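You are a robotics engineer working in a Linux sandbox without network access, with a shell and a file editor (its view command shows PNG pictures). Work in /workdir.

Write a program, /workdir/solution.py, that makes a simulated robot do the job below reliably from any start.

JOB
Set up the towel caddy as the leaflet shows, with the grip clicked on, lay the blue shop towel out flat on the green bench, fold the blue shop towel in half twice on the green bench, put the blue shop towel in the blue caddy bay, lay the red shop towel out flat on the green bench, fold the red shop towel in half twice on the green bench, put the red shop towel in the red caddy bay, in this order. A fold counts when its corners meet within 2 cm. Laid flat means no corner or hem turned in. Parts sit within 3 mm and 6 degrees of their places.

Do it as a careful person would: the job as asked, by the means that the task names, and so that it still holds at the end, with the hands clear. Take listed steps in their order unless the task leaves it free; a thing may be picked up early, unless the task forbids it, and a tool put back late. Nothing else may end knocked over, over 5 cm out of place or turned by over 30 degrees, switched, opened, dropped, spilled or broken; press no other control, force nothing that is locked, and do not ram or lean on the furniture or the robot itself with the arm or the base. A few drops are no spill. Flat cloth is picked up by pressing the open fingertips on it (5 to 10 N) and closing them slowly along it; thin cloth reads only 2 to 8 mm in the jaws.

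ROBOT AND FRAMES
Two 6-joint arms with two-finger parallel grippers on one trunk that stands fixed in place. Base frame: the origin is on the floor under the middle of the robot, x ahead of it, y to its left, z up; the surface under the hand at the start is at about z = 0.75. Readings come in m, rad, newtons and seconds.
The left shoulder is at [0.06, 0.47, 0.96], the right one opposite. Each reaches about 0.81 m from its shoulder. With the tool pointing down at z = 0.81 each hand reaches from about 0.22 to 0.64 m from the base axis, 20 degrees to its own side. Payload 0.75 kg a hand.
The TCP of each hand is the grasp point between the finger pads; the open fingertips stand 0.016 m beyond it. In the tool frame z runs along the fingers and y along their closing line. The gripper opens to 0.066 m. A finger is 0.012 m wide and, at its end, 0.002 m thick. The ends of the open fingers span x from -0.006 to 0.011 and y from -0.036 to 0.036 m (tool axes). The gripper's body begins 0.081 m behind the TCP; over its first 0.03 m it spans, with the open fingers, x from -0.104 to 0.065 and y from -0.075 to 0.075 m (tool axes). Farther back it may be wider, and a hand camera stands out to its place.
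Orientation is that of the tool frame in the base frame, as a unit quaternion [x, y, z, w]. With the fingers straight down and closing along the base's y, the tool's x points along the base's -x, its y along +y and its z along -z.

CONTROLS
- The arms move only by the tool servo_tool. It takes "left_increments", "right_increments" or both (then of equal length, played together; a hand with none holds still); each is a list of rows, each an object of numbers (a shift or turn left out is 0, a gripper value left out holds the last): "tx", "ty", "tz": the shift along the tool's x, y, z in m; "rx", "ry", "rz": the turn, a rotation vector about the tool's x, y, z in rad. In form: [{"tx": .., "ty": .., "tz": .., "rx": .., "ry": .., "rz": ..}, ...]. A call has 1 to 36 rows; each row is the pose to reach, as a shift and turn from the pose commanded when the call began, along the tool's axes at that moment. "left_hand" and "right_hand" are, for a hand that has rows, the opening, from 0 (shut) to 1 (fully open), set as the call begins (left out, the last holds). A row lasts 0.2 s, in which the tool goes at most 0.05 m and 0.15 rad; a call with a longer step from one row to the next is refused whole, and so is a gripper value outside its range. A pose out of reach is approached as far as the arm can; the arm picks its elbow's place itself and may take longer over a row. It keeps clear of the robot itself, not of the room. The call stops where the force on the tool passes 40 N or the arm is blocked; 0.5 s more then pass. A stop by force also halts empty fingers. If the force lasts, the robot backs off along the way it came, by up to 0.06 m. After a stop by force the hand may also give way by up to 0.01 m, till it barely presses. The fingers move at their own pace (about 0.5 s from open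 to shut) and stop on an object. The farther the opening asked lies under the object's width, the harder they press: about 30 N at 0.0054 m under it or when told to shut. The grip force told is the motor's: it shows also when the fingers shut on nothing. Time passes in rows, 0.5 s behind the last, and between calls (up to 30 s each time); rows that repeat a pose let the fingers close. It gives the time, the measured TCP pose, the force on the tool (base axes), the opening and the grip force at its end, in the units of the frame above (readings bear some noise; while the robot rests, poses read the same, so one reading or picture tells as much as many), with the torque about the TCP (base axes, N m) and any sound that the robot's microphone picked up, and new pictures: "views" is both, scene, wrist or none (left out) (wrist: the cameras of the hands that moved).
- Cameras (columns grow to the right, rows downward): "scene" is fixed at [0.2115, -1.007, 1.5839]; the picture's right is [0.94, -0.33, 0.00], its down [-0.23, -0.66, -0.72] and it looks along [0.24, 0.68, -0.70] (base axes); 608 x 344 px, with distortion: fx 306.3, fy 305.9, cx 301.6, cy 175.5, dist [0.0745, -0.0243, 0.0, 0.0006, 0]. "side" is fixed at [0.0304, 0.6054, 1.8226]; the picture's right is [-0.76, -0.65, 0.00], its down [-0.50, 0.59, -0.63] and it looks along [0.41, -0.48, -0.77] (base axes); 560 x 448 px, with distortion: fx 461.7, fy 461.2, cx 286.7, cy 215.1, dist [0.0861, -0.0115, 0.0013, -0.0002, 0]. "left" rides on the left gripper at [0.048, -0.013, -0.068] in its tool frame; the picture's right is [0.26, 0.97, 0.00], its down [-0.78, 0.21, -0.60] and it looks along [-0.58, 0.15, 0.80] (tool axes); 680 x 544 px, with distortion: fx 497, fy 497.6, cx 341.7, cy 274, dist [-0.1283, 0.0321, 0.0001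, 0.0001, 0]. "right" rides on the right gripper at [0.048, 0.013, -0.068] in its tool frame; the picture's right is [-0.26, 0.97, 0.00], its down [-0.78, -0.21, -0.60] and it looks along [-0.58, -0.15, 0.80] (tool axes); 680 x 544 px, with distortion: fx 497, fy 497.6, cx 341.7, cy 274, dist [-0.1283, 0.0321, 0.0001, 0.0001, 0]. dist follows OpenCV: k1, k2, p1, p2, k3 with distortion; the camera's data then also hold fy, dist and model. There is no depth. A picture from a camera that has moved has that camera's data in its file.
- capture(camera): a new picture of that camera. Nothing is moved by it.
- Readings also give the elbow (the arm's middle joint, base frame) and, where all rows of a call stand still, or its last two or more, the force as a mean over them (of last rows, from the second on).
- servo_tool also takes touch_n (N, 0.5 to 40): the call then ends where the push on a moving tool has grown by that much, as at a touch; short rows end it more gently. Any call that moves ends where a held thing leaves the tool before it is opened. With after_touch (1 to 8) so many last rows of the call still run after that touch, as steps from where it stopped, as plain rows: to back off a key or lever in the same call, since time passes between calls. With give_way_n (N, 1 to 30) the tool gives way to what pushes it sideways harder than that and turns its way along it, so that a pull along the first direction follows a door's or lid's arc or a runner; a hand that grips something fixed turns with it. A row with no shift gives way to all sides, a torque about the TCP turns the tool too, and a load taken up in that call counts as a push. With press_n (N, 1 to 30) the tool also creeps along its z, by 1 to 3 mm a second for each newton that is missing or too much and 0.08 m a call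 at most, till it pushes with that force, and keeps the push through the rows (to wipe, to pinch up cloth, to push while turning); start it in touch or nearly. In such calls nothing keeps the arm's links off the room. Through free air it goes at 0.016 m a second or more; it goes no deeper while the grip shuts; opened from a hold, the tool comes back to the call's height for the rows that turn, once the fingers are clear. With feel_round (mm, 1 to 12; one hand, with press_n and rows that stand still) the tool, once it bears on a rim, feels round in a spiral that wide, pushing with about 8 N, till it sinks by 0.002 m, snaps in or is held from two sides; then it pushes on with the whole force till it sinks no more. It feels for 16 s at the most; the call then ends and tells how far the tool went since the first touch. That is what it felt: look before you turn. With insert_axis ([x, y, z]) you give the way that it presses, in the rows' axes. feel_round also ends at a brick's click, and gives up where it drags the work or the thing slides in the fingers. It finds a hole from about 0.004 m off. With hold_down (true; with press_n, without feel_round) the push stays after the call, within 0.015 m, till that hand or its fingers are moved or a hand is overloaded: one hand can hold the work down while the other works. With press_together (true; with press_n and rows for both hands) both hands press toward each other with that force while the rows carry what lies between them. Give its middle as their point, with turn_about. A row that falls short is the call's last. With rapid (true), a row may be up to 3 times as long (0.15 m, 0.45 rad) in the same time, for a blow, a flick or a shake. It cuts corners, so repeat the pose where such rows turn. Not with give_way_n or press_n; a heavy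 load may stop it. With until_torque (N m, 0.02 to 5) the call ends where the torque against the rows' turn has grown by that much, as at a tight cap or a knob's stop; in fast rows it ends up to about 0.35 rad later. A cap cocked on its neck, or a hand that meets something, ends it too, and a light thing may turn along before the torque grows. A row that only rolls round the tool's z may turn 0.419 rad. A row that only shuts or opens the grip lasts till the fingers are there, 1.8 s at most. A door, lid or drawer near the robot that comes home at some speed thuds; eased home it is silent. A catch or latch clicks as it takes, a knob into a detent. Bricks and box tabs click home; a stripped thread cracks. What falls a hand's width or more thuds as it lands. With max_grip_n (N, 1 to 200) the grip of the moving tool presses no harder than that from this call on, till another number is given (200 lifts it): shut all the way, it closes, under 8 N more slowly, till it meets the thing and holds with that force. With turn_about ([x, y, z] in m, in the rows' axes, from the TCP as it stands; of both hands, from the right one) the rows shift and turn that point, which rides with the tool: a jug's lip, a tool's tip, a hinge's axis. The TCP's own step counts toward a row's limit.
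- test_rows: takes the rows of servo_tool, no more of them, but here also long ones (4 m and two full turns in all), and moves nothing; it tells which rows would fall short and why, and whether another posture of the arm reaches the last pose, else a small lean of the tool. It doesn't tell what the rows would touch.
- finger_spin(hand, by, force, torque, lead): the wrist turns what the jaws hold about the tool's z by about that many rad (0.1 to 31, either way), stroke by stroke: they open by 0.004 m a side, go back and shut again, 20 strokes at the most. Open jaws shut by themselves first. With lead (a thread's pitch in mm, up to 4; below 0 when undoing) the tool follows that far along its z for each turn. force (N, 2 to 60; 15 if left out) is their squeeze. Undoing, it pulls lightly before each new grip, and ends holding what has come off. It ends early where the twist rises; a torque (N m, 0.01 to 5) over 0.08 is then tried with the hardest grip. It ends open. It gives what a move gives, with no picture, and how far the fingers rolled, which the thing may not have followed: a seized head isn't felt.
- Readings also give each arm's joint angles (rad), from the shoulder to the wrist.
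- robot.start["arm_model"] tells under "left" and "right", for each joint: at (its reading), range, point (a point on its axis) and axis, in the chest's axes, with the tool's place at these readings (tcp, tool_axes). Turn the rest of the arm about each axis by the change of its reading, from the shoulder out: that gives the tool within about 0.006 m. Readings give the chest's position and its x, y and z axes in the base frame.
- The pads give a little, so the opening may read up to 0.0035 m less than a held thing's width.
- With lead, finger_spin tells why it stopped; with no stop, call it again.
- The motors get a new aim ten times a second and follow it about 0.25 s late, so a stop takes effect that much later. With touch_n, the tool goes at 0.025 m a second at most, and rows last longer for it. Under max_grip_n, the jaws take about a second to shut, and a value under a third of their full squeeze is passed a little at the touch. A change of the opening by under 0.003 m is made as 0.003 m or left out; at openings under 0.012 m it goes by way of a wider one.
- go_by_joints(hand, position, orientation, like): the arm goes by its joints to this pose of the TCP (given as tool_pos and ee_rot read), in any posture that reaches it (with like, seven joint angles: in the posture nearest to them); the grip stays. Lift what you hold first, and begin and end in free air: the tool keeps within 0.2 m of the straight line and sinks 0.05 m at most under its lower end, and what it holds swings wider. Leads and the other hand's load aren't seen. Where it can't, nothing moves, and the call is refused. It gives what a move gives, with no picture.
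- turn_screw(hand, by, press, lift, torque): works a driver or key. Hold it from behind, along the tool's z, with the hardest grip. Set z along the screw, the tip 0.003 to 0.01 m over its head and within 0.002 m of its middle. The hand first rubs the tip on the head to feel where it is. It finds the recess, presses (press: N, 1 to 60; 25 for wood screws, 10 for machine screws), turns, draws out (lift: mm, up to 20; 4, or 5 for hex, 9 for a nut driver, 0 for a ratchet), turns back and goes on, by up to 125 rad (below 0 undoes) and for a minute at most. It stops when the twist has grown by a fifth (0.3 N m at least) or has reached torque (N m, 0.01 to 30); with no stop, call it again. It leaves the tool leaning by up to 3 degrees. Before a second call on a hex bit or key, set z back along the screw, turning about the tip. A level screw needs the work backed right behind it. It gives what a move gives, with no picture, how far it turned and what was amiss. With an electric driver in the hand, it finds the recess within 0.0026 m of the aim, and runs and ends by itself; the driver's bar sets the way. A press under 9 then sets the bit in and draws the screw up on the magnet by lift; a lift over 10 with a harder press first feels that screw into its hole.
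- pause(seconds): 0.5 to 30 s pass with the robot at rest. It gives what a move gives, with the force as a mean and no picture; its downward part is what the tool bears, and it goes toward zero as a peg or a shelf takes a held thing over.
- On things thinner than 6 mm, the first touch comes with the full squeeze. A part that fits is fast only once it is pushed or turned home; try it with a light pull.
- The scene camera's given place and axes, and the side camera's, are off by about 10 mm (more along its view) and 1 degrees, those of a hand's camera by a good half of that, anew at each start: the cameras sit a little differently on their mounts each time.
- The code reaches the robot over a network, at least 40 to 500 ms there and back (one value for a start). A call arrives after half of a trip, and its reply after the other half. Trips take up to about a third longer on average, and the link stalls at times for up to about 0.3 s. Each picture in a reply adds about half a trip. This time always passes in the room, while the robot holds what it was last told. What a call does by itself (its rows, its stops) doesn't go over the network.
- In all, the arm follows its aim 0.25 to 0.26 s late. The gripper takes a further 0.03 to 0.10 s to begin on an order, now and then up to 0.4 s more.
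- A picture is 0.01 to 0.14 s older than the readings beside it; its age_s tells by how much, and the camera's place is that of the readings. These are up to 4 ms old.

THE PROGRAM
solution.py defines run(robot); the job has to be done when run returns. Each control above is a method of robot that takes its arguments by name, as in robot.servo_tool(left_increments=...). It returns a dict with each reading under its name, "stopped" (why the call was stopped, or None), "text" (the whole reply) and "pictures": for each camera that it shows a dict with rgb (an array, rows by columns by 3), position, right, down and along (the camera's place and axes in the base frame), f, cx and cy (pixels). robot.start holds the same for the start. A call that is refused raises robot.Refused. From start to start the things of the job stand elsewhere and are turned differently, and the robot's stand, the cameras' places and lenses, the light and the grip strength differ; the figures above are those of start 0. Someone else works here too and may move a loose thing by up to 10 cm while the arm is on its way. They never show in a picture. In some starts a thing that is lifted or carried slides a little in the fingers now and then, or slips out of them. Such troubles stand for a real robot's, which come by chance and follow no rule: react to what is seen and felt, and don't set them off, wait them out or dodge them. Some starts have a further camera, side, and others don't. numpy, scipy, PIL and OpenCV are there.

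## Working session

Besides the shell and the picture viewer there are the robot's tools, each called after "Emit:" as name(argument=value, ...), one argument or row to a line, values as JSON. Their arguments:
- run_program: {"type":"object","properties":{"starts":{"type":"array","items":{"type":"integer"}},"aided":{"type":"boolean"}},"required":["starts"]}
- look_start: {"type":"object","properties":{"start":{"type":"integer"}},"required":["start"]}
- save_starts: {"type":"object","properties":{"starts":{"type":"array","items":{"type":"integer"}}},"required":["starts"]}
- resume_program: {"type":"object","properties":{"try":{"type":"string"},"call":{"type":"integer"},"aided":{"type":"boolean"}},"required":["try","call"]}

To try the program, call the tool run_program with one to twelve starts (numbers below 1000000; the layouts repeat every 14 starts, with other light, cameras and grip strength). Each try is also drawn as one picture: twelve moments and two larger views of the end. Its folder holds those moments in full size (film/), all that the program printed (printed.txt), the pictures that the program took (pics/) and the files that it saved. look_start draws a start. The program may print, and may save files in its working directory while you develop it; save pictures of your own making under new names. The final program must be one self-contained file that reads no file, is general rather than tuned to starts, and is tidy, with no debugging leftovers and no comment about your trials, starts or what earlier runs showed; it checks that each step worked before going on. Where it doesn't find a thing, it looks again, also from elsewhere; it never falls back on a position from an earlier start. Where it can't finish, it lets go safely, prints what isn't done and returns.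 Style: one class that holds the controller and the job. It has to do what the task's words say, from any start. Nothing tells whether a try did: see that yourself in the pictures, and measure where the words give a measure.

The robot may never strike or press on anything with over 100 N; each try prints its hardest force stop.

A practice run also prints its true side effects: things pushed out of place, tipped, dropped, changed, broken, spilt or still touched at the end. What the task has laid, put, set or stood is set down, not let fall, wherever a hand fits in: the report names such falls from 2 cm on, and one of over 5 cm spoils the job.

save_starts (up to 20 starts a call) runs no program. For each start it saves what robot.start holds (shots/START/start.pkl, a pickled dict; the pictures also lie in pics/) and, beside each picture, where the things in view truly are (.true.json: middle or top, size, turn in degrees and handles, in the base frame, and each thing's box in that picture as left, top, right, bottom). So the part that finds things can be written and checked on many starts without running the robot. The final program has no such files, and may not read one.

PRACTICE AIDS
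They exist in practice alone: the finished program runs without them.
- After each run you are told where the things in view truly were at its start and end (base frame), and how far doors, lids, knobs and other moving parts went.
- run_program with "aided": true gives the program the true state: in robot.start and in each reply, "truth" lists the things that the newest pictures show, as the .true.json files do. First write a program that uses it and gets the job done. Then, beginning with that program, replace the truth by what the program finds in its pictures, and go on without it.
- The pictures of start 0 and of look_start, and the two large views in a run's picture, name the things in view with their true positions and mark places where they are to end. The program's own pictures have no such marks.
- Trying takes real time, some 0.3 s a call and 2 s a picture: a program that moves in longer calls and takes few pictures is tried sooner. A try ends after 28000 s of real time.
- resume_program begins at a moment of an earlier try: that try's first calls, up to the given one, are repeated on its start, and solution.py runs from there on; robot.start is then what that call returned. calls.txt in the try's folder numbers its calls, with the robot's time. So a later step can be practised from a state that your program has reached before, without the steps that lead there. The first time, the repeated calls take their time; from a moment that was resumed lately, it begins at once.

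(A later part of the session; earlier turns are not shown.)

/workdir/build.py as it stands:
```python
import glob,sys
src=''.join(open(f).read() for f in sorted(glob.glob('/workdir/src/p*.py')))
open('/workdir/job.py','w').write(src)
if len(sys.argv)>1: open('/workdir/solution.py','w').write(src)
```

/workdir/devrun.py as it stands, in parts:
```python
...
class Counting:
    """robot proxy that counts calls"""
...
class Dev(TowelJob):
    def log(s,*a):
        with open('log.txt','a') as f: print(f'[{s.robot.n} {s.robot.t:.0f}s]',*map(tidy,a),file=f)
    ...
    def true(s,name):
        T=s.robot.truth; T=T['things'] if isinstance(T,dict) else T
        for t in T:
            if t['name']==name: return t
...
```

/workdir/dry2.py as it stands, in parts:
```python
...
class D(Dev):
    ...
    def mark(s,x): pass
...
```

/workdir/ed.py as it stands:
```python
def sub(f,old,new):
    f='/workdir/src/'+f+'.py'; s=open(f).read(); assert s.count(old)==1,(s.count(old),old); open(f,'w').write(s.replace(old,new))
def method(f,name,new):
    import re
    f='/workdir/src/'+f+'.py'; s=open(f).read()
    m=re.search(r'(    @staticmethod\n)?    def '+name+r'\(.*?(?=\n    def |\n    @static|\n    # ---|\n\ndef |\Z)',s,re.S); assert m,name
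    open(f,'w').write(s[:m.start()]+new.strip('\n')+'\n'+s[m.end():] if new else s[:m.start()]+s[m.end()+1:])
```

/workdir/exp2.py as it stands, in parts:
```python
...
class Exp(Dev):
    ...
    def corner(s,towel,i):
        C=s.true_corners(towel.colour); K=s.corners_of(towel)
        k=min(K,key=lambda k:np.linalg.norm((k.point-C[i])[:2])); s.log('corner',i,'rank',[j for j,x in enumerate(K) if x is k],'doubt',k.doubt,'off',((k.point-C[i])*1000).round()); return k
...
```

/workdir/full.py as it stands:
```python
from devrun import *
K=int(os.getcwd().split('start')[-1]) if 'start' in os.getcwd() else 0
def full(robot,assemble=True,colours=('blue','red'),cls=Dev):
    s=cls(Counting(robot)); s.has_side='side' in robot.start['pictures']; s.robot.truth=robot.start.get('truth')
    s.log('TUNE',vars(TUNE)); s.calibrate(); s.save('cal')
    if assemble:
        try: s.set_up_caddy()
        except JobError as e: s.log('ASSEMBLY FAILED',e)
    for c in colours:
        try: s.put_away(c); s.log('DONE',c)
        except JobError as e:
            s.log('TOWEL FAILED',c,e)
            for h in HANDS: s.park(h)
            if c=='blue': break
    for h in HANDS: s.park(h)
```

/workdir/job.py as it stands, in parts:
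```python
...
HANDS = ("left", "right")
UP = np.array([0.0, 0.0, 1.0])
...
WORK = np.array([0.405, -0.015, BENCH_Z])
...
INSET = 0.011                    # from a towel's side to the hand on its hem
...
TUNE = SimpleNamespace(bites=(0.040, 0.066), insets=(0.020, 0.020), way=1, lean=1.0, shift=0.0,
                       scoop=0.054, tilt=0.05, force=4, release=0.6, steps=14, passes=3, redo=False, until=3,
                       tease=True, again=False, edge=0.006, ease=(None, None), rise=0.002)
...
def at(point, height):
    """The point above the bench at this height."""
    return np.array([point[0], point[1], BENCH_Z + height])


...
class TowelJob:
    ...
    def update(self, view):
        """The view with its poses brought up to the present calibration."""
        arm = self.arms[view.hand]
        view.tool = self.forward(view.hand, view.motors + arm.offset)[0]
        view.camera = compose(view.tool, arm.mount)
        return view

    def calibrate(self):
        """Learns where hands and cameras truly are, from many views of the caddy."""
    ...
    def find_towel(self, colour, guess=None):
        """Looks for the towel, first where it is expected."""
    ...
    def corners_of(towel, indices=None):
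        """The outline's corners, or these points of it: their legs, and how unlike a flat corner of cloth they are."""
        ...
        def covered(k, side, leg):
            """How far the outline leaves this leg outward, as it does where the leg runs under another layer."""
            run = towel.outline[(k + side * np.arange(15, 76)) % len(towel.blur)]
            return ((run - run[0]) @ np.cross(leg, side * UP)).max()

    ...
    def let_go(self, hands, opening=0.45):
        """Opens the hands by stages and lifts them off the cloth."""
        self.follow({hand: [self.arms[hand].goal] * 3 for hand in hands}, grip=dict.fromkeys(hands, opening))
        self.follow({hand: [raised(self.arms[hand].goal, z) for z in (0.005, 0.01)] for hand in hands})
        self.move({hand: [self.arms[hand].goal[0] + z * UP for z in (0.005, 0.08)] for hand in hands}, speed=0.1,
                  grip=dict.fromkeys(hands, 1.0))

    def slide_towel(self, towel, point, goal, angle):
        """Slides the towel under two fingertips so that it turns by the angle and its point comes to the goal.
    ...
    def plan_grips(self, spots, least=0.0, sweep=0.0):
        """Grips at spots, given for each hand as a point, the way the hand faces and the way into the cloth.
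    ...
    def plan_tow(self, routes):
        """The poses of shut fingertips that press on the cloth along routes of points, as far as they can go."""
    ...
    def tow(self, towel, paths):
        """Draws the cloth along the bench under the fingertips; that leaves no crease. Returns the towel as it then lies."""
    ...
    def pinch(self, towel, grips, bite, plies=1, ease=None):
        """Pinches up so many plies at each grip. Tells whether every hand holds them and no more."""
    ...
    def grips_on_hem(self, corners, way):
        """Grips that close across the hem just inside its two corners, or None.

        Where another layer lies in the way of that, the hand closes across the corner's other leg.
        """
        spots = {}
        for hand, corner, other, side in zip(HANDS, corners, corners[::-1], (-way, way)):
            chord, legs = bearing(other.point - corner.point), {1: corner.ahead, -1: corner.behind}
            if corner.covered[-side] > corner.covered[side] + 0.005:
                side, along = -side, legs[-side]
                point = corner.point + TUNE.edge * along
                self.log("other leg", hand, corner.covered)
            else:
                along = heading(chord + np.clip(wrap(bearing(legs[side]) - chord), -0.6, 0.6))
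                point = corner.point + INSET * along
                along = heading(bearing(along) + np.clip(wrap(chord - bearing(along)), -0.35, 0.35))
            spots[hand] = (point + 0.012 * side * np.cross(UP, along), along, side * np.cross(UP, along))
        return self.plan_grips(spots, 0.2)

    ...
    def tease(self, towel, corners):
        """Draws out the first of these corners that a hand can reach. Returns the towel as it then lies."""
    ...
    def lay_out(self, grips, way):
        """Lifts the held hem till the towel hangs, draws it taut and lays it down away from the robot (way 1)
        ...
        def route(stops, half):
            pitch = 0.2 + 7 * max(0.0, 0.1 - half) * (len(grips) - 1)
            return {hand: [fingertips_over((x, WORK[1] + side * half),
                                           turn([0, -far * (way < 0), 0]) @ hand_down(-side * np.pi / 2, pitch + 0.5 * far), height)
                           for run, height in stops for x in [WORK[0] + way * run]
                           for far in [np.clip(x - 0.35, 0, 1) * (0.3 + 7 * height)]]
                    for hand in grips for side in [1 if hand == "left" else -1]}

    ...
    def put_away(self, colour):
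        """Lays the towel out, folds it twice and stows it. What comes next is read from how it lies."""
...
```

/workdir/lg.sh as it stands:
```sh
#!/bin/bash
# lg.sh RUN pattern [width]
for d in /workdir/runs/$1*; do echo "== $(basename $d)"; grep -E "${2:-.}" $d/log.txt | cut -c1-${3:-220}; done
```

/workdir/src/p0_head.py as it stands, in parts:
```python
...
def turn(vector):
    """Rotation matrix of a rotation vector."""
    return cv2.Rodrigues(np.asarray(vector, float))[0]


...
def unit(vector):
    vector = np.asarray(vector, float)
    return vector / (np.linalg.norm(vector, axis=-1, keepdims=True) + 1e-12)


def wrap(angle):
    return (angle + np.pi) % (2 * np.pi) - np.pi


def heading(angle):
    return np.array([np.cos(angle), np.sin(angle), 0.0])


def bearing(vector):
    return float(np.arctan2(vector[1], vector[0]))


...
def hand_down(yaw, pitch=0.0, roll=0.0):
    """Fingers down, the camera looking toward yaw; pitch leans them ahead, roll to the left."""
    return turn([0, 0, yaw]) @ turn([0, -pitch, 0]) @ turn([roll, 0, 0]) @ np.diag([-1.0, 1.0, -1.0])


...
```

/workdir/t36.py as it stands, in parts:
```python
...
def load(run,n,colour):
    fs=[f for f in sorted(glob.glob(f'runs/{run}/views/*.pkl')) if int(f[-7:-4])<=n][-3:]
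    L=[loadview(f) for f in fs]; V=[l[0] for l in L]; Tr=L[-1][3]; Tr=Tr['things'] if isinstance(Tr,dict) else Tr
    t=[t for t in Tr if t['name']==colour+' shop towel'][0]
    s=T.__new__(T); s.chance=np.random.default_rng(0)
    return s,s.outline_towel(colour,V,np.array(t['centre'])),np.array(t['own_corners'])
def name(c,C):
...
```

View /workdir/v/a.png

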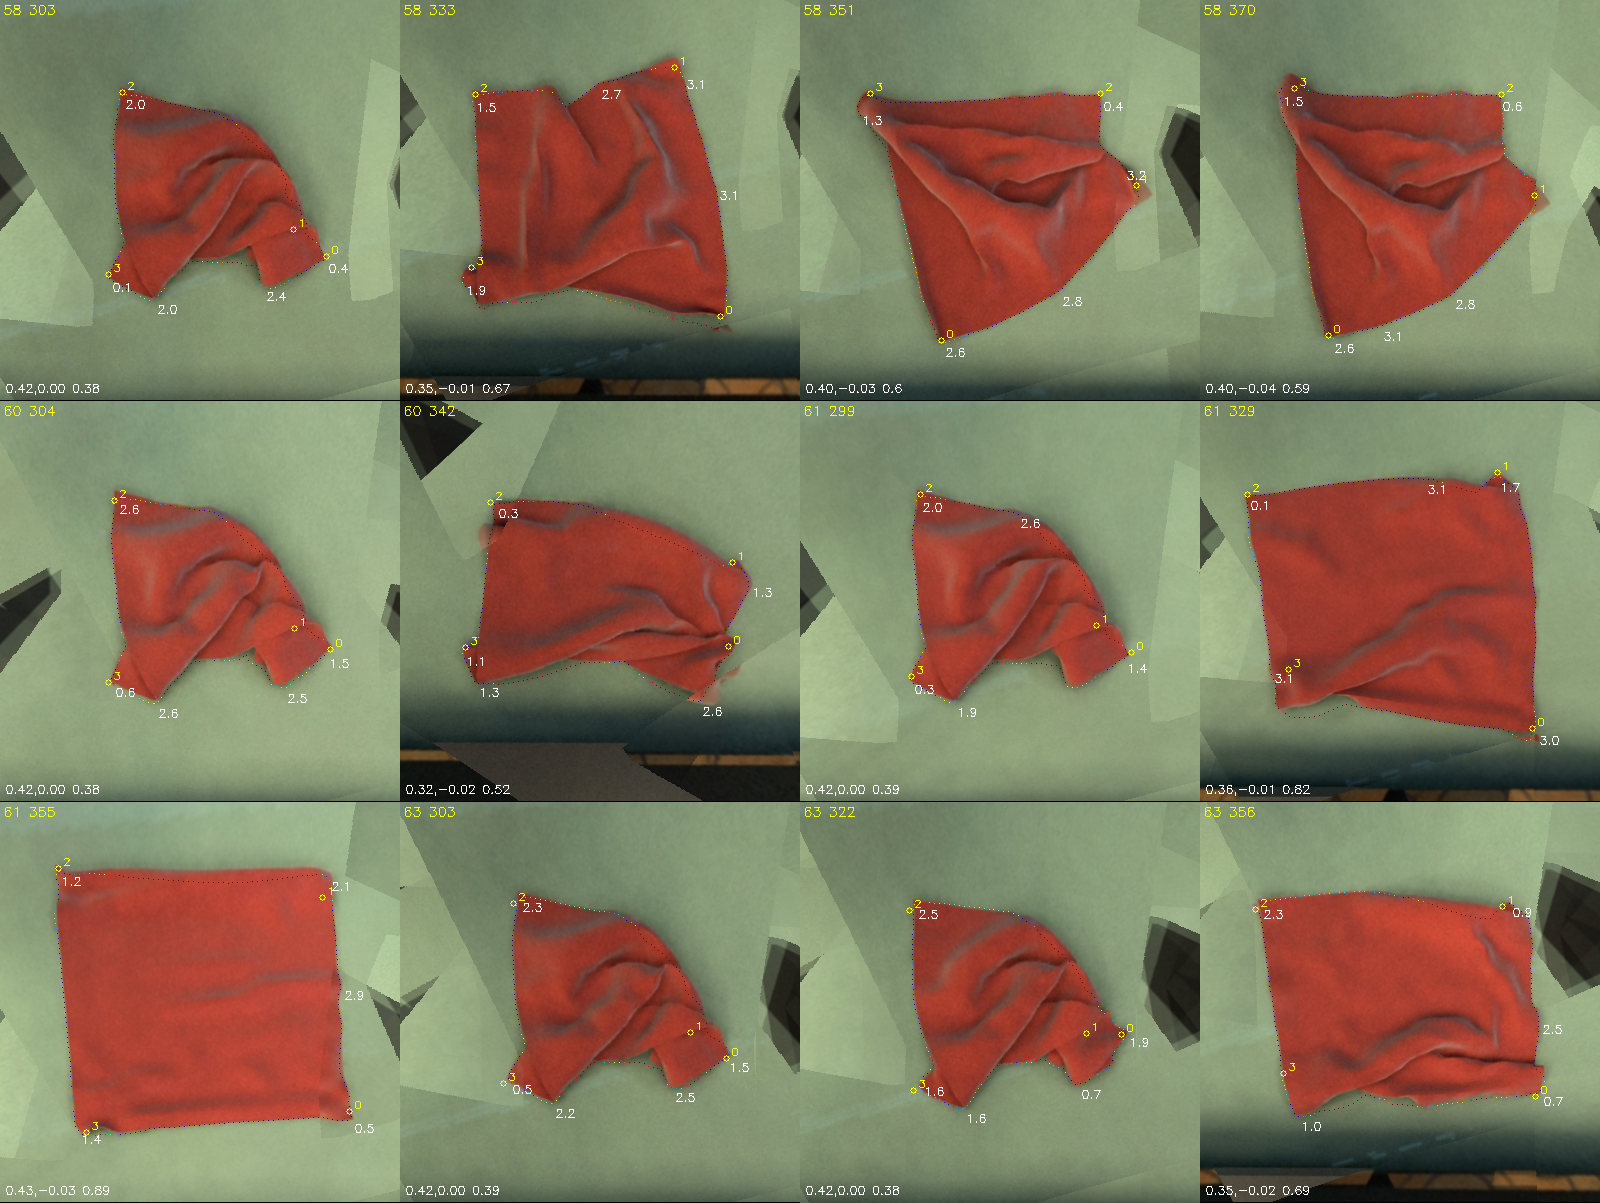

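```bash
cd /workdir
python3 - <<'E'
from ed import *
sub('p7_towel','''hand_down(-side * np.pi / 2, pitch + 0.5 * far), height)''','''hand_down(-side * np.pi / 2, pitch + 0.5 * far)
                                           @ turn([0, 0, -getattr(grips[hand], "swing", 0)]), height)''')
sub('p7_towel','if corner.covered[-side] > corner.covered[side] + 0.005:','if False:')
E
python3 build.py
cat > exp5.py <<'E'
from full import *
class D(Dev):
    def near(s,t,k):
        P=np.array(s.true('red shop towel')['own_corners'][k]); cs=s.corners_of(t)[:8]
        return min(cs,key=lambda c:np.linalg.norm(c.point[:2]-P[:2]))
    def tease_ext(s,t,c,L=.045,mix=.25):
        out=-unit(c.behind+mix*c.ahead); st=c.point+.009*unit(c.ahead+c.behind)
        paths=s.plan_tow({'left':st+np.outer([0,.5*L,L],out)}); s.log('tease2',bool(paths))
        return s.tow(t,paths) if paths else t
    def spotB(s,c,inset,inner):
        n=np.cross(UP,c.ahead); return (c.point+inset*c.ahead+(inner-.016)*n,c.ahead,n)
    def spot(s,corner,other,side):
        chord=bearing(other.point-corner.point); leg=corner.ahead if side>0 else corner.behind
        along=heading(chord+np.clip(wrap(bearing(leg)-chord),-.6,.6)); point=corner.point+INSET*along
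        along=heading(bearing(along)+np.clip(wrap(chord-bearing(along)),-.35,.35)); n=side*np.cross(UP,along)
        return (point+.012*n,along,n)
def red_variant(robot,pair,ext,inset,inner,swing,way):
    s=D(Counting(robot)); s.has_side='side' in robot.start['pictures']; s.robot.truth=robot.start.get('truth')
    vars(TUNE).update(until=0,passes=1,steps=6)
    s.log('TUNE',dict(v=(pair,ext,inset,inner,swing,way))); s.calibrate()
    b=s.find_towel('blue'); s.slide_towel(b,b.centre,at((.27,.42),0),0.0)
    t=s.find_towel('red'); t=s.tease(t,[s.near(t,3)])
    if pair=='30': t=s.slide_towel(t,t.centre,WORK+[.01,-.015,0],.2)
    else: t=s.slide_towel(t,(s.near(t,3).point+at((.589,.32),0))/2,at((.44,-.015),0),-.55 if pair=='32' else -1.1)
    s.mark('slid')
    if ext: t=s.tease_ext(t,s.near(t,3),ext)
    c3=s.near(t,3); o=s.near(t,0 if pair=='30' else 2); s.log('covered',c3.covered)
    if pair in('30','32'): spots={'left':s.spotB(c3,inset,inner),'right':s.spot(o,c3,-1 if pair=='30' else 1)}
    else:
        F=min(s.corners_of(t)[:8],key=lambda c:np.linalg.norm(c.point-c3.point-.052*c3.ahead)); e=unit(o.point-F.point); n=np.cross(e,UP)
        spots={'left':(F.point+inset*e+.012*n,e,n),'right':s.spot(o,F,1)}
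    g=s.plan_grips(spots,.2); s.log('grips',g and [x.pitch for x in g.values()])
    g['left'].swing=swing
    if s.pinch(t,g,inner+.004): s.lay_out(g,way)
    s.let_go(HANDS)
    s.put_away('red'); s.log('DONE')
E
cat > solution.py <<'E'
import sys; sys.path.insert(0,'/workdir')
from exp5 import *
V=[('30',.045,.006,.026,0,-1),('30',.045,.006,.026,0,-1),('30',.045,.006,.026,1.0,-1),('30',.045,.006,.026,1.0,-1),
   ('30',0,.003,.023,0,-1),('30',0,.003,.023,.5,-1),('32',.045,.006,.026,0,1),('32',.045,.006,.026,0,1),('32',.045,.006,.026,0,-1),('32',.045,.006,.026,0,-1),
   ('2F',0,.014,.028,0,1),('2F',0,.085,.028,0,1)]
@guarded
def run(robot): red_variant(robot,*V[(K-65)%12])
E
```

```text
(no output)
```

Emit:
run_program(
  starts=[65,66,67,68,69,70,71,72,73,74,75,76],
  aided=true,
)

```text
start 65: the program ran to its end; ended at 305 s after 180 calls; force stops 0; side effects: none; picture: runs/060_start65/film.png
truly, at the start (base frame, m): towel caddy middle [0.417, -0.402, 0.772], turned -100.0 degrees; caddy divider middle [0.604, -0.435, 0.792], turned -100.0 degrees; blue name clip middle [0.281, -0.378, 0.776], turned -100.0 degrees; red name clip middle [0.375, -0.395, 0.776], turned -100.0 degrees; divider grip middle [0.466, -0.411, 0.769], turned -100.0 degrees; blue shop towel middle [0.297, 0.231, 0.768], its own corners [[0.32, 0.31, 0.751], [0.263, 0.245, 0.751], [0.245, 0.111, 0.751], [0.38, 0.222, 0.751]], 24% lying open; green bench top [0.52, -0.05, 0.75], turned -90.0 degrees; blue caddy bay top [0.318, -0.385, 0.756], turned -100.0 degrees; red shop towel middle [0.499, 0.257, 0.767], its own corners [[0.396, 0.22, 0.752], [0.456, 0.223, 0.751], [0.594, 0.3, 0.751], [0.478, 0.359, 0.751]], 28% lying open; red caddy bay top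 [0.509, -0.418, 0.756], turned -100.0 degrees; mug middle [0.39, -0.77, 0.972], turned -120.0 degrees; towel caddy leaflet middle [0.756, -0.386, 0.883], turned -90.0 degrees; mug middle [0.57, -0.75, 0.972], turned -160.0 degrees
truly, at the end (base frame, m): towel caddy middle [0.417, -0.402, 0.772], turned -100.0 degrees; caddy divider middle [0.604, -0.435, 0.792], turned -100.0 degrees; blue name clip middle [0.281, -0.378, 0.776], turned -100.0 degrees; red name clip middle [0.375, -0.395, 0.776], turned -100.0 degrees; divider grip middle [0.466, -0.411, 0.769], turned -100.0 degrees; blue shop towel middle [0.275, 0.437, 0.761], its own corners [[0.296, 0.517, 0.751], [0.241, 0.452, 0.752], [0.222, 0.319, 0.751], [0.366, 0.417, 0.751]], 26% lying open; green bench top [0.52, -0.05, 0.75], turned -90.0 degrees; blue caddy bay top [0.318, -0.385, 0.756], turned -100.0 degrees; red shop towel middle [0.368, -0.036, 0.76], its own corners [[0.266, -0.111, 0.768], [0.33, -0.11, 0.751], [0.523, -0.006, 0.759], [0.385, 0.106, 0.752]], 43% lying open; red caddy bay top [0.509, -0.418, 0.756], turned -100.0 degrees; mug middle [0.39, -0.77, 0.972], turned -120.0 degrees; mug middle [0.57, -0.75, 0.972], turned -160.0 degrees
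FAILED see log

start 66: the program ran to its end; ended at 375 s after 205 calls; force stops 0; side effects: none; picture: runs/060_start66/film.png
truly, at the start (base frame, m): towel caddy middle [0.414, -0.405, 0.772], turned -104.0 degrees; caddy divider middle [0.599, -0.45, 0.792], turned -104.0 degrees; blue name clip middle [0.28, -0.373, 0.776], turned -104.0 degrees; red name clip middle [0.374, -0.396, 0.776], turned -104.0 degrees; divider grip middle [0.463, -0.417, 0.769], turned -104.0 degrees; blue shop towel middle [0.297, 0.231, 0.768], its own corners [[0.32, 0.31, 0.751], [0.263, 0.245, 0.751], [0.245, 0.111, 0.751], [0.38, 0.222, 0.751]], 24% lying open; green bench top [0.52, -0.05, 0.75], turned -90.0 degrees; blue caddy bay top [0.317, -0.382, 0.756], turned -104.0 degrees; red shop towel middle [0.499, 0.257, 0.767], its own corners [[0.396, 0.22, 0.752], [0.456, 0.223, 0.751], [0.594, 0.3, 0.751], [0.478, 0.359, 0.751]], 28% lying open; red caddy bay top [0.506, -0.427, 0.756], turned -104.0 degrees; towel caddy leaflet middle [0.759, -0.38, 0.883], turned -90.0 degrees
truly, at the end (base frame, m): towel caddy middle [0.414, -0.405, 0.772], turned -104.0 degrees; caddy divider middle [0.599, -0.45, 0.792], turned -104.0 degrees; blue name clip middle [0.28, -0.373, 0.776], turned -104.0 degrees; red name clip middle [0.374, -0.396, 0.776], turned -104.0 degrees; divider grip middle [0.463, -0.417, 0.769], turned -104.0 degrees; blue shop towel middle [0.268, 0.441, 0.761], its own corners [[0.289, 0.519, 0.751], [0.233, 0.455, 0.751], [0.215, 0.323, 0.751], [0.361, 0.422, 0.751]], 26% lying open; green bench top [0.52, -0.05, 0.75], turned -90.0 degrees; blue caddy bay top [0.317, -0.382, 0.756], turned -104.0 degrees; red shop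 towel middle [0.409, -0.022, 0.752], its own corners [[0.271, -0.159, 0.751], [0.543, -0.146, 0.766], [0.537, 0.073, 0.777], [0.28, 0.076, 0.778]], 89% lying open; red caddy bay top [0.506, -0.427, 0.756], turned -104.0 degrees; mug middle [0.39, -0.77, 0.972], turned -120.0 degrees; mug middle [0.57, -0.75, 0.972], turned -160.0 degrees
FAILED see log

start 67: the program ran to its end; ended at 422 s after 244 calls; force stops 1, the hardest at 40 N; side effects: none; picture: runs/060_start67/film.png
truly, at the start (base frame, m): towel caddy middle [0.396, -0.402, 0.772], turned -87.0 degrees; caddy divider middle [0.586, -0.393, 0.792], turned -87.0 degrees; blue name clip middle [0.258, -0.408, 0.776], turned -87.0 degrees; red name clip middle [0.354, -0.404, 0.776], turned -87.0 degrees; divider grip middle [0.446, -0.399, 0.769], turned -87.0 degrees; blue shop towel middle [0.296, 0.231, 0.768], its own corners [[0.32, 0.31, 0.751], [0.263, 0.245, 0.751], [0.245, 0.111, 0.751], [0.38, 0.222, 0.751]], 24% lying open; green bench top [0.52, -0.05, 0.75], turned -90.0 degrees; blue caddy bay top [0.296, -0.406, 0.756], turned -87.0 degrees; red shop towel middle [0.499, 0.257, 0.767], its own corners [[0.396, 0.221, 0.752], [0.456, 0.223, 0.751], [0.594, 0.3, 0.751], [0.478, 0.359, 0.751]], 28% lying open; red caddy bay top [0.49, -0.398, 0.756], turned -87.0 degrees
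truly, at the end (base frame, m): towel caddy middle [0.396, -0.402, 0.772], turned -87.0 degrees; caddy divider middle [0.586, -0.393, 0.792], turned -87.0 degrees; blue name clip middle [0.258, -0.408, 0.776], turned -87.0 degrees; red name clip middle [0.354, -0.404, 0.776], turned -87.0 degrees; divider grip middle [0.446, -0.399, 0.769], turned -87.0 degrees; blue shop towel middle [0.269, 0.437, 0.761], its own corners [[0.29, 0.518, 0.751], [0.234, 0.452, 0.752], [0.218, 0.317, 0.751], [0.364, 0.418, 0.751]], 27% lying open; green bench top [0.52, -0.05, 0.75], turned -90.0 degrees; blue caddy bay top [0.296, -0.406, 0.756], turned -87.0 degrees; red shop towel middle [0.424, -0.017, 0.751], its own corners [[0.29, 0.123, 0.751], [0.288, -0.15, 0.76], [0.556, -0.157, 0.751], [0.562, 0.118, 0.761]], 98% lying open; red caddy bay top [0.49, -0.398, 0.756], turned -87.0 degrees; mug middle [0.39, -0.77, 0.972], turned -120.0 degrees; mug middle [0.57, -0.75, 0.972], turned -160.0 degrees

start 68: the program ran to its end; ended at 324 s after 197 calls; force stops 0; side effects: none; picture: runs/060_start68/film.png
truly, at the start (base frame, m): towel caddy middle [0.406, -0.404, 0.772], turned -95.0 degrees; caddy divider middle [0.595, -0.419, 0.792], turned -95.0 degrees; blue name clip middle [0.268, -0.393, 0.776], turned -95.0 degrees; red name clip middle [0.364, -0.401, 0.776], turned -95.0 degrees; divider grip middle [0.456, -0.408, 0.769], turned -95.0 degrees; blue shop towel middle [0.297, 0.231, 0.768], its own corners [[0.32, 0.31, 0.751], [0.263, 0.245, 0.751], [0.245, 0.111, 0.751], [0.38, 0.222, 0.751]], 24% lying open; green bench top [0.52, -0.05, 0.75], turned -90.0 degrees; blue caddy bay top [0.306, -0.396, 0.756], turned -95.0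 degrees; red shop towel middle [0.499, 0.257, 0.767], its own corners [[0.396, 0.22, 0.752], [0.456, 0.223, 0.751], [0.594, 0.3, 0.751], [0.478, 0.359, 0.751]], 28% lying open; red caddy bay top [0.499, -0.412, 0.756], turned -95.0 degrees; towel caddy leaflet middle [0.754, -0.357, 0.883], turned -91.0 degrees; mug middle [0.39, -0.77, 0.972], turned -120.0 degrees
truly, at the end (base frame, m): towel caddy middle [0.406, -0.404, 0.772], turned -95.0 degrees; caddy divider middle [0.595, -0.419, 0.792], turned -95.0 degrees; blue name clip middle [0.268, -0.393, 0.776], turned -95.0 degrees; red name clip middle [0.364, -0.401, 0.776], turned -95.0 degrees; divider grip middle [0.456, -0.408, 0.769], turned -95.0 degrees; blue shop towel middle [0.268, 0.436, 0.76], its own corners [[0.289, 0.516, 0.751], [0.235, 0.451, 0.751], [0.216, 0.318, 0.751], [0.362, 0.418, 0.751]], 27% lying open; green bench top [0.52, -0.05, 0.75], turned -90.0 degrees; blue caddy bay top [0.306, -0.396, 0.756], turned -95.0 degrees; red shop towel middle [0.415, -0.019, 0.752], its own corners [[0.316, -0.179, 0.751], [0.561, -0.109, 0.754], [0.524, 0.142, 0.757], [0.26, 0.086, 0.761]], 96% lying open; red caddy bay top [0.499, -0.412, 0.756], turned -95.0 degrees; mug middle [0.39, -0.77, 0.972], turned -120.0 degrees; mug middle [0.57, -0.75, 0.972], turned -160.0 degrees
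FAILED see log

start 69: the program ran to its end; ended at 421 s after 215 calls; force stops 1, the hardest at 40 N; side effects: none; picture: runs/060_start69/film.png
truly, at the start (base frame, m): towel caddy middle [0.405, -0.38, 0.772], turned -97.0 degrees; caddy divider middle [0.594, -0.403, 0.792], turned -97.0 degrees; blue name clip middle [0.268, -0.363, 0.776], turned -97.0 degrees; red name clip middle [0.363, -0.374, 0.776], turned -97.0 degrees; divider grip middle [0.455, -0.386, 0.769], turned -97.0 degrees; blue shop towel middle [0.297, 0.231, 0.768], its own corners [[0.32, 0.31, 0.751], [0.263, 0.245, 0.751], [0.245, 0.111, 0.751], [0.38, 0.222, 0.751]], 24% lying open; green bench top [0.52, -0.05, 0.75], turned -90.0 degrees; blue caddy bay top [0.306, -0.367, 0.756], turned -97.0 degrees; red shop towel middle [0.499, 0.257, 0.767], its own corners [[0.396, 0.22, 0.752], [0.456, 0.223, 0.751], [0.594, 0.3, 0.751], [0.478, 0.359, 0.751]], 28% lying open; red caddy bay top [0.498, -0.391, 0.756], turned -97.0 degrees
truly, at the end (base frame, m): towel caddy middle [0.405, -0.38, 0.772], turned -97.0 degrees; caddy divider middle [0.594, -0.403, 0.792], turned -97.0 degrees; blue name clip middle [0.268, -0.363, 0.776], turned -97.0 degrees; red name clip middle [0.363, -0.374, 0.776], turned -97.0 degrees; divider grip middle [0.455, -0.386, 0.769], turned -97.0 degrees; blue shop towel middle [0.272, 0.44, 0.76], its own corners [[0.294, 0.517, 0.751], [0.237, 0.455, 0.752], [0.22, 0.321, 0.751], [0.363, 0.421, 0.751]], 26% lying open; green bench top [0.52, -0.05, 0.75], turned -90.0 degrees; blue caddy bay top [0.306, -0.367, 0.756], turned -97.0 degrees; red shop towel middle [0.432, -0.013, 0.753], its own corners [[0.477,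 -0.203, 0.751], [0.485, 0.015, 0.751], [0.418, 0.178, 0.759], [0.269, -0.044, 0.764]], 79% lying open; red caddy bay top [0.498, -0.391, 0.756], turned -97.0 degrees; mug middle [0.39, -0.77, 0.972], turned -120.0 degrees; mug middle [0.57, -0.75, 0.972], turned -160.0 degrees
FAILED see log

start 70: the program ran to its end; ended at 359 s after 177 calls; force stops 0; side effects: none; picture: runs/060_start70/film.png
truly, at the start (base frame, m): towel caddy middle [0.418, -0.388, 0.772], turned -86.0 degrees; caddy divider middle [0.607, -0.373, 0.792], turned -86.0 degrees; blue name clip middle [0.28, -0.398, 0.776], turned -86.0 degrees; red name clip middle [0.376, -0.391, 0.776], turned -86.0 degrees; divider grip middle [0.467, -0.384, 0.769], turned -86.0 degrees; blue shop towel middle [0.296, 0.231, 0.768], its own corners [[0.32, 0.31, 0.751], [0.263, 0.245, 0.751], [0.245, 0.111, 0.751], [0.38, 0.222, 0.751]], 24% lying open; green bench top [0.52, -0.05, 0.75], turned -90.0 degrees; blue caddy bay top [0.318, -0.395, 0.756], turned -86.0 degrees; red shop towel middle [0.499, 0.257, 0.767], its own corners [[0.396, 0.221, 0.752], [0.456, 0.223, 0.751], [0.594, 0.3, 0.751], [0.478, 0.359, 0.751]], 28% lying open; red caddy bay top [0.511, -0.381, 0.756], turned -86.0 degrees
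truly, at the end (base frame, m): towel caddy middle [0.418, -0.388, 0.772], turned -86.0 degrees; caddy divider middle [0.607, -0.373, 0.792], turned -86.0 degrees; blue name clip middle [0.28, -0.398, 0.776], turned -86.0 degrees; red name clip middle [0.376, -0.391, 0.776], turned -86.0 degrees; divider grip middle [0.467, -0.384, 0.769], turned -86.0 degrees; blue shop towel middle [0.271, 0.44, 0.761], its own corners [[0.292, 0.519, 0.751], [0.236, 0.453, 0.751], [0.219, 0.322, 0.751], [0.363, 0.423, 0.751]], 27% lying open; green bench top [0.52, -0.05, 0.75], turned -90.0 degrees; blue caddy bay top [0.318, -0.395, 0.756], turned -86.0 degrees; red shop towel middle [0.384, -0.056, 0.755], its own corners [[0.339, -0.177, 0.767], [0.425, -0.151, 0.752], [0.536, 0.037, 0.759], [0.271, 0.081, 0.765]], 73% lying open; red caddy bay top [0.511, -0.381, 0.756], turned -86.0 degrees; mug middle [0.39, -0.77, 0.972], turned -120.0 degrees; mug middle [0.57, -0.75, 0.972], turned -160.0 degrees
FAILED see log

start 71: the program ran to its end; ended at 204 s after 121 calls; force stops 0; side effects: none; picture: runs/060_start71/film.png
truly, at the start (base frame, m): towel caddy middle [0.417, -0.382, 0.772], turned -82.0 degrees; caddy divider middle [0.605, -0.355, 0.792], turned -82.0 degrees; blue name clip middle [0.28, -0.401, 0.776], turned -82.0 degrees; red name clip middle [0.375, -0.388, 0.776], turned -82.0 degrees; divider grip middle [0.466, -0.375, 0.769], turned -82.0 degrees; blue shop towel middle [0.297, 0.231, 0.768], its own corners [[0.32, 0.31, 0.751], [0.263, 0.245, 0.751], [0.245, 0.111, 0.751], [0.38, 0.222, 0.751]], 24% lying open; green bench top [0.52, -0.05, 0.75], turned -90.0 degrees; blue caddy bay top [0.318, -0.396, 0.756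], turned -82.0 degrees; red shop towel middle [0.499, 0.257, 0.767], its own corners [[0.396, 0.22, 0.752], [0.456, 0.223, 0.751], [0.594, 0.3, 0.751], [0.478, 0.359, 0.751]], 28% lying open; red caddy bay top [0.51, -0.369, 0.756], turned -82.0 degrees
truly, at the end (base frame, m): towel caddy middle [0.417, -0.382, 0.772], turned -82.0 degrees; caddy divider middle [0.605, -0.355, 0.792], turned -82.0 degrees; blue name clip middle [0.28, -0.401, 0.776], turned -82.0 degrees; red name clip middle [0.375, -0.388, 0.776], turned -82.0 degrees; divider grip middle [0.466, -0.375, 0.769], turned -82.0 degrees; blue shop towel middle [0.258, 0.442, 0.761], its own corners [[0.279, 0.52, 0.751], [0.224, 0.457, 0.752], [0.205, 0.324, 0.751], [0.352, 0.42, 0.751]], 27% lying open; green bench top [0.52, -0.05, 0.75], turned -90.0 degrees; blue caddy bay top [0.318, -0.396, 0.756], turned -82.0 degrees; red shop towel middle [0.373, -0.043, 0.762], its own corners [[0.264, -0.098, 0.772], [0.304, -0.098, 0.751], [0.53, -0.061, 0.761], [0.417, 0.097, 0.752]], 42% lying open; red caddy bay top [0.51, -0.369, 0.756], turned -82.0 degrees; mug middle [0.39, -0.77, 0.972], turned -120.0 degrees; mug middle [0.57, -0.75, 0.972], turned -160.0 degrees
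FAILED see log

start 72: the program ran to its end; ended at 236 s after 121 calls; force stops 0; side effects: none; picture: runs/060_start72/film.png
truly, at the start (base frame, m): towel caddy middle [0.427, -0.388, 0.772], turned -96.0 degrees; caddy divider middle [0.616, -0.408, 0.792], turned -96.0 degrees; blue name clip middle [0.29, -0.374, 0.776], turned -96.0 degrees; red name clip middle [0.385, -0.384, 0.776], turned -96.0 degrees; divider grip middle [0.477, -0.393, 0.769], turned -96.0 degrees; blue shop towel middle [0.297, 0.231, 0.768], its own corners [[0.32, 0.31, 0.751], [0.263, 0.245, 0.751], [0.245, 0.111, 0.751], [0.38, 0.222, 0.751]], 24% lying open; green bench top [0.52, -0.05, 0.75], turned -90.0 degrees; blue caddy bay top [0.328, -0.378, 0.756], turned -96.0 degrees; red shop towel middle [0.499, 0.257, 0.767], its own corners [[0.396, 0.22, 0.752], [0.456, 0.223, 0.751], [0.594, 0.3, 0.751], [0.478, 0.359, 0.751]], 28% lying open; red caddy bay top [0.52, -0.398, 0.756], turned -96.0 degrees
truly, at the end (base frame, m): towel caddy middle [0.427, -0.388, 0.772], turned -96.0 degrees; caddy divider middle [0.616, -0.408, 0.792], turned -96.0 degrees; blue name clip middle [0.29, -0.374, 0.776], turned -96.0 degrees; red name clip middle [0.385, -0.384, 0.776], turned -96.0 degrees; divider grip middle [0.477, -0.393, 0.769], turned -96.0 degrees; blue shop towel middle [0.274, 0.438, 0.761], its own corners [[0.294, 0.516, 0.751], [0.24, 0.453, 0.752], [0.221, 0.32, 0.751], [0.368, 0.416, 0.751]], 27% lying open; green bench top [0.52, -0.05, 0.75], turned -90.0 degrees; blue caddy bay top [0.328, -0.378, 0.756], turned -96.0 degrees; red shop towel middle [0.378, -0.043, 0.762], its own corners [[0.262, -0.089, 0.767], [0.307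, -0.094, 0.751], [0.534, -0.066, 0.761], [0.425, 0.094, 0.752]], 42% lying open; red caddy bay top [0.52, -0.398, 0.756], turned -96.0 degrees; mug middle [0.39, -0.77, 0.972], turned -120.0 degrees; mug middle [0.57, -0.75, 0.972], turned -160.0 degrees
FAILED see log

start 73: the program ran to its end; ended at 192 s after 121 calls; force stops 0; side effects: none; picture: runs/060_start73/film.png
truly, at the start (base frame, m): towel caddy middle [0.408, -0.375, 0.772], turned -91.0 degrees; caddy divider middle [0.598, -0.376, 0.792], turned -91.0 degrees; blue name clip middle [0.27, -0.373, 0.776], turned -91.0 degrees; red name clip middle [0.366, -0.374, 0.776], turned -91.0 degrees; divider grip middle [0.458, -0.375, 0.769], turned -91.0 degrees; blue shop towel middle [0.297, 0.231, 0.768], its own corners [[0.32, 0.31, 0.751], [0.263, 0.245, 0.751], [0.245, 0.111, 0.751], [0.38, 0.222, 0.751]], 24% lying open; green bench top [0.52, -0.05, 0.75], turned -90.0 degrees; blue caddy bay top [0.308, -0.374, 0.756], turned -91.0 degrees; red shop towel middle [0.499, 0.257, 0.767], its own corners [[0.396, 0.22, 0.752], [0.456, 0.223, 0.751], [0.594, 0.3, 0.751], [0.478, 0.359, 0.751]], 28% lying open; red caddy bay top [0.502, -0.376, 0.756], turned -91.0 degrees; towel caddy leaflet middle [0.735, -0.35, 0.883], turned -91.0 degrees; mug middle [0.39, -0.77, 0.972], turned -120.0 degrees; mug middle [0.57, -0.75, 0.972], turned -160.0 degrees
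truly, at the end (base frame, m): towel caddy middle [0.408, -0.375, 0.772], turned -91.0 degrees; caddy divider middle [0.598, -0.376, 0.792], turned -91.0 degrees; blue name clip middle [0.27, -0.373, 0.776], turned -91.0 degrees; red name clip middle [0.366, -0.374, 0.776], turned -91.0 degrees; divider grip middle [0.458, -0.375, 0.769], turned -91.0 degrees; blue shop towel middle [0.268, 0.434, 0.761], its own corners [[0.288, 0.514, 0.751], [0.234, 0.448, 0.751], [0.215, 0.317, 0.751], [0.363, 0.412, 0.751]], 27% lying open; green bench top [0.52, -0.05, 0.75], turned -90.0 degrees; blue caddy bay top [0.308, -0.374, 0.756], turned -91.0 degrees; red shop towel middle [0.375, -0.031, 0.762], its own corners [[0.249, -0.063, 0.774], [0.305, -0.095, 0.751], [0.533, -0.046, 0.76], [0.43, 0.104, 0.751]], 44% lying open; red caddy bay top [0.502, -0.376, 0.756], turned -91.0 degrees; mug middle [0.39, -0.77, 0.972], turned -120.0 degrees; mug middle [0.57, -0.75, 0.972], turned -160.0 degrees
FAILED see log

start 74: the program ran to its end; ended at 202 s after 121 calls; force stops 0; side effects: none; picture: runs/060_start74/film.png
truly, at the start (base frame, m): towel caddy middle [0.429, -0.403, 0.772], turned -94.0 degrees; caddy divider middle [0.618, -0.418, 0.792], turned -94.0 degrees; blue name clip middle [0.291, -0.393, 0.776], turned -94.0 degrees; red name clip middle [0.387, -0.4, 0.776], turned -94.0 degrees; divider grip middle [0.479, -0.407, 0.769], turned -94.0 degrees; blue shop towel middle [0.297, 0.231, 0.768], its own corners [[0.32, 0.31, 0.751], [0.263, 0.245, 0.751], [0.245, 0.111, 0.751], [0.38, 0.222, 0.751]], 24% lying open; green bench top [0.52, -0.05, 0.75], turned -90.0 degrees; blue caddy bay top [0.329, -0.396, 0.756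], turned -94.0 degrees; red shop towel middle [0.499, 0.257, 0.767], its own corners [[0.396, 0.22, 0.752], [0.456, 0.223, 0.751], [0.594, 0.3, 0.751], [0.478, 0.359, 0.751]], 28% lying open; red caddy bay top [0.522, -0.411, 0.756], turned -94.0 degrees; towel caddy leaflet middle [0.759, -0.38, 0.883], turned -90.0 degrees
truly, at the end (base frame, m): towel caddy middle [0.429, -0.403, 0.772], turned -94.0 degrees; caddy divider middle [0.618, -0.418, 0.792], turned -94.0 degrees; blue name clip middle [0.291, -0.393, 0.776], turned -94.0 degrees; red name clip middle [0.387, -0.4, 0.776], turned -94.0 degrees; divider grip middle [0.479, -0.407, 0.769], turned -94.0 degrees; blue shop towel middle [0.269, 0.443, 0.761], its own corners [[0.291, 0.52, 0.751], [0.234, 0.459, 0.752], [0.216, 0.325, 0.751], [0.36, 0.425, 0.751]], 27% lying open; green bench top [0.52, -0.05, 0.75], turned -90.0 degrees; blue caddy bay top [0.329, -0.396, 0.756], turned -94.0 degrees; red shop towel middle [0.372, -0.042, 0.763], its own corners [[0.262, -0.092, 0.771], [0.302, -0.093, 0.751], [0.529, -0.061, 0.76], [0.416, 0.097, 0.752]], 42% lying open; red caddy bay top [0.522, -0.411, 0.756], turned -94.0 degrees; mug middle [0.39, -0.77, 0.972], turned -120.0 degrees; mug middle [0.57, -0.75, 0.972], turned -160.0 degrees
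FAILED see log

start 75: the program ran to its end; ended at 343 s after 180 calls; force stops 0; side effects: none; picture: runs/060_start75/film.png
truly, at the start (base frame, m): towel caddy middle [0.402, -0.376, 0.772], turned -94.0 degrees; caddy divider middle [0.591, -0.388, 0.792], turned -94.0 degrees; blue name clip middle [0.264, -0.368, 0.776], turned -94.0 degrees; red name clip middle [0.36, -0.374, 0.776], turned -94.0 degrees; divider grip middle [0.452, -0.38, 0.769], turned -94.0 degrees; blue shop towel middle [0.297, 0.231, 0.768], its own corners [[0.32, 0.31, 0.751], [0.263, 0.245, 0.751], [0.245, 0.111, 0.751], [0.38, 0.222, 0.751]], 24% lying open; green bench top [0.52, -0.05, 0.75], turned -90.0 degrees; blue caddy bay top [0.302, -0.37, 0.756], turned -94.0 degrees; red shop towel middle [0.499, 0.257, 0.767], its own corners [[0.396, 0.22, 0.752], [0.456, 0.223, 0.751], [0.594, 0.3, 0.751], [0.478, 0.359, 0.751]], 28% lying open; red caddy bay top [0.495, -0.382, 0.756], turned -94.0 degrees; towel caddy leaflet middle [0.759, -0.38, 0.883], turned -90.0 degrees
truly, at the end (base frame, m): towel caddy middle [0.402, -0.376, 0.772], turned -94.0 degrees; caddy divider middle [0.591, -0.388, 0.792], turned -94.0 degrees; blue name clip middle [0.264, -0.368, 0.776], turned -94.0 degrees; red name clip middle [0.36, -0.374, 0.776], turned -94.0 degrees; divider grip middle [0.452, -0.38, 0.769], turned -94.0 degrees; blue shop towel middle [0.274, 0.44, 0.761], its own corners [[0.294, 0.519, 0.751], [0.239, 0.455, 0.751], [0.219, 0.323, 0.751], [0.368, 0.418, 0.751]], 27% lying open; green bench top [0.52, -0.05, 0.75], turned -90.0 degrees; blue caddy bay top [0.302, -0.37, 0.756], turned -94.0 degrees; red shop towel middle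 [0.428, -0.007, 0.755], its own corners [[0.333, 0.14, 0.751], [0.299, -0.119, 0.759], [0.555, -0.134, 0.758], [0.544, 0.099, 0.751]], 82% lying open; red caddy bay top [0.495, -0.382, 0.756], turned -94.0 degrees; mug middle [0.39, -0.77, 0.972], turned -120.0 degrees; mug middle [0.57, -0.75, 0.972], turned -160.0 degrees
FAILED see log

start 76: the program ran to its end; ended at 286 s after 182 calls; force stops 1, the hardest at 40 N; side effects: none; picture: runs/060_start76/film.png
truly, at the start (base frame, m): towel caddy middle [0.406, -0.399, 0.772], turned -89.0 degrees; caddy divider middle [0.596, -0.397, 0.792], turned -89.0 degrees; blue name clip middle [0.268, -0.401, 0.776], turned -89.0 degrees; red name clip middle [0.364, -0.4, 0.776], turned -89.0 degrees; divider grip middle [0.456, -0.399, 0.769], turned -89.0 degrees; blue shop towel middle [0.296, 0.231, 0.768], its own corners [[0.32, 0.31, 0.751], [0.263, 0.245, 0.751], [0.245, 0.111, 0.751], [0.38, 0.222, 0.751]], 24% lying open; green bench top [0.52, -0.05, 0.75], turned -90.0 degrees; blue caddy bay top [0.306, -0.4, 0.756], turned -89.0 degrees; red shop towel middle [0.499, 0.257, 0.767], its own corners [[0.396, 0.221, 0.752], [0.456, 0.223, 0.751], [0.594, 0.3, 0.751], [0.478, 0.359, 0.751]], 28% lying open; red caddy bay top [0.5, -0.398, 0.756], turned -89.0 degrees; towel caddy leaflet middle [0.739, -0.415, 0.883], turned -91.0 degrees; mug middle [0.39, -0.77, 0.972], turned -120.0 degrees
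truly, at the end (base frame, m): towel caddy middle [0.406, -0.399, 0.772], turned -89.0 degrees; caddy divider middle [0.596, -0.397, 0.792], turned -89.0 degrees; blue name clip middle [0.268, -0.401, 0.776], turned -89.0 degrees; red name clip middle [0.364, -0.4, 0.776], turned -89.0 degrees; divider grip middle [0.456, -0.399, 0.769], turned -89.0 degrees; blue shop towel middle [0.267, 0.439, 0.761], its own corners [[0.289, 0.518, 0.751], [0.233, 0.454, 0.752], [0.215, 0.32, 0.751], [0.36, 0.42, 0.751]], 27% lying open; green bench top [0.52, -0.05, 0.75], turned -90.0 degrees; blue caddy bay top [0.306, -0.4, 0.756], turned -89.0 degrees; red shop towel middle [0.367, -0.025, 0.762], its own corners [[0.246, 0.0, 0.764], [0.286, -0.024, 0.751], [0.47, -0.128, 0.762], [0.476, 0.047, 0.752]], 36% lying open; red caddy bay top [0.5, -0.398, 0.756], turned -89.0 degrees; mug middle [0.39, -0.77, 0.972], turned -120.0 degrees; mug middle [0.57, -0.75, 0.972], turned -160.0 degrees
FAILED see log
```

```bash
cd /workdir; python3 an5.py 060 v; ./lg.sh 060 "covered|pinched|Error|tease2" 130
```

```text
== 060_start65 v=['30', 0.045, 0.006, 0.026, 0, -1]
 rN:.42 rN:.45 rN:.44 !Traceback
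== 060_start66 v=['30', 0.045, 0.006, 0.026, 0, -1]
 rN:.87 rN:.89 rN:.89 !Traceback
== 060_start67 v=['30', 0.045, 0.006, 0.026, 1.0, -1]
 !40 N rN:.55 r0:.97 r0:.98 r0:.98
== 060_start68 v=['30', 0.045, 0.006, 0.026, 1.0, -1]
 rN:.91 rN:.93 rN:.96 !Traceback
== 060_start69 v=['30', 0, 0.003, 0.023, 0, -1]
 !40 N rN:.83 rN:.75 rN:.77 !Traceback
== 060_start70 v=['30', 0, 0.003, 0.023, 0.5, -1]
 rN:.66 rN:.73 rN:.73 !Traceback
== 060_start71 v=['32', 0.045, 0.006, 0.026, 0, 1]
 !Traceback
== 060_start72 v=['32', 0.045, 0.006, 0.026, 0, 1]
 !Traceback
== 060_start73 v=['32', 0.045, 0.006, 0.026, 0, -1]
 !Traceback
== 060_start74 v=['32', 0.045, 0.006, 0.026, 0, -1]
 !Traceback
== 060_start75 v=['2F', 0, 0.014, 0.028, 0, 1]
 rN:.36 rN:.8 rN:.81 !Traceback
== 060_start76 v=['2F', 0, 0.085, 0.028, 0, 1]
 !40 N rN:.37 !left the tool !left the tool !lost early rN:.37 !left the tool !left the tool !lost early rN:.35 !Traceback
== 060_start65
[105 185s] tease2 True
[121 211s] covered {1: 0.0, -1: 0.0233}
    raise JobError(f"the {colour} towel is not folded and stowed")
job.JobError: the red towel is not folded and stowed
== 060_start66
[105 194s] tease2 True
[121 223s] covered {1: 0.0, -1: 0.0221}
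[129 236s] pinched None [[[1.1, 0.694, 0.148], 0.0021, 0.2], [[-0.0264, -1.4, 0.284], 0.0011, 0.2]]
[163 297s] pinched None [[[-0.248, 1.2, -0.615], 0.0022, 0.2], [[-1.3, 0.69, 1.2], 0.0018, 0.2]]
    raise JobError(f"the {colour} towel is not folded and stowed")
job.JobError: the red towel is not folded and stowed
== 060_start67
[105 189s] tease2 True
[121 215s] covered {1: 0.0, -1: 0.0249}
[130 228s] pinched None [[[0.129, 1.4, -0.791], 0.0018, 0.2], [[0.445, -1.0, -0.118], 0.0018, 0.2]]
[183 320s] pinched None [[[-2.9, -1.6, -1.8], 0.0018, 0.2], [[-2.0, 1.9, 0.435], 0.0023, 0.2]]
== 060_start68
[105 171s] tease2 True
[121 196s] covered {1: 0.0, -1: 0.0243}
[129 211s] pinched None [[[0.0767, 0.722, -0.628], 0.0019, 0.2], [[3.1, -0.23, 2.3], 0.0032, 0.2]]
[163 268s] pinched None [[[0.405, 0.971, -1.1], 0.0017, 0.35], [[-2.9, 2.1, 2.5], 0.0036, 0.2]]
    raise JobError(f"the {colour} towel is not folded and stowed")
job.JobError: the red towel is not folded and stowed
== 060_start69
[105 210s] covered {1: 0.0, -1: 0.023}
[114 226s] pinched None [[[-1.6, 1.2, 0.443], 0.0015, 0.3], [[5.1, 0.578, 3.6], 0.0023, 0.3]]
[170 336s] pinched None [[[-0.131, 0.145, 0.94], 0.0021, 0.2], [[-2.5, 2.4, 2.6], 0.0034, 0.2]]
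    raise JobError(f"the {colour} towel is not folded and stowed")
job.JobError: the red towel is not folded and stowed
== 060_start70
[105 218s] covered {1: 0.0, -1: 0.0248}
[113 232s] pinched None [[[0.296, 0.678, -1.2], 0.0019, 0.25], [[1.4, -1.4, 1.5], 0.0026, 0.3]]
    raise JobError(f"the {colour} towel is not folded and stowed")
job.JobError: the red towel is not folded and stowed
== 060_start71
[105 176s] tease2 True
[121 204s] covered {1: 0.0, -1: 0.0252}
TypeError: 'NoneType' object is not subscriptable
== 060_start72
[105 205s] tease2 True
[121 236s] covered {1: 0.0, -1: 0.025}
TypeError: 'NoneType' object is not subscriptable
== 060_start73
[105 168s] tease2 True
[121 192s] covered {1: 0.0, -1: 0.0316}
TypeError: 'NoneType' object is not subscriptable
== 060_start74
[105 176s] tease2 True
[121 202s] covered {1: 0.0, -1: 0.0261}
TypeError: 'NoneType' object is not subscriptable
== 060_start75
[105 203s] covered {1: 0.0, -1: 0.0265}
[113 220s] pinched None [[[1.4, 2.5, -1.5], 0.0037, 0.25], [[-0.494, -2.0, 0.223], 0.0065, 0.25]]
[139 267s] pinched None [[[-2.5, -1.6, -1.0], 0.002, 0.3], [[-0.586, 0.212, 1.2], 0.002, 0.3]]
[169 323s] pinched None [[[1.6, 1.7, -1.0], 0.0037, 0.2], [[1.8, -0.947, 1.9], 0.0, 0.2]]
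    raise JobError(f"the {colour} towel is not folded and stowed")
job.JobError: the red towel is not folded and stowed
== 060_start76
[105 170s] covered {1: 0.0, -1: 0.0248}
[114 181s] pinched None [[[2.0, -0.314, 1.5], 0.0021, 0.5], [[1.8, -1.8, 1.2], 0.0009, 0.55]]
[142 225s] pinched None [[[-2.8, -1.1, 1.4], 0.0044, 0.35], [[0.00596, -0.164, 2.6], 0.0018, 0.4]]
[166 263s] pinched None [[[-2.8, -1.6, 1.3], 0.0045, 0.35], [[-0.147, -0.102, 2.4], 0.0026, 0.35]]
    raise JobError(f"the {colour} towel is not folded and stowed")
job.JobError: the red towel is not folded and stowed
```

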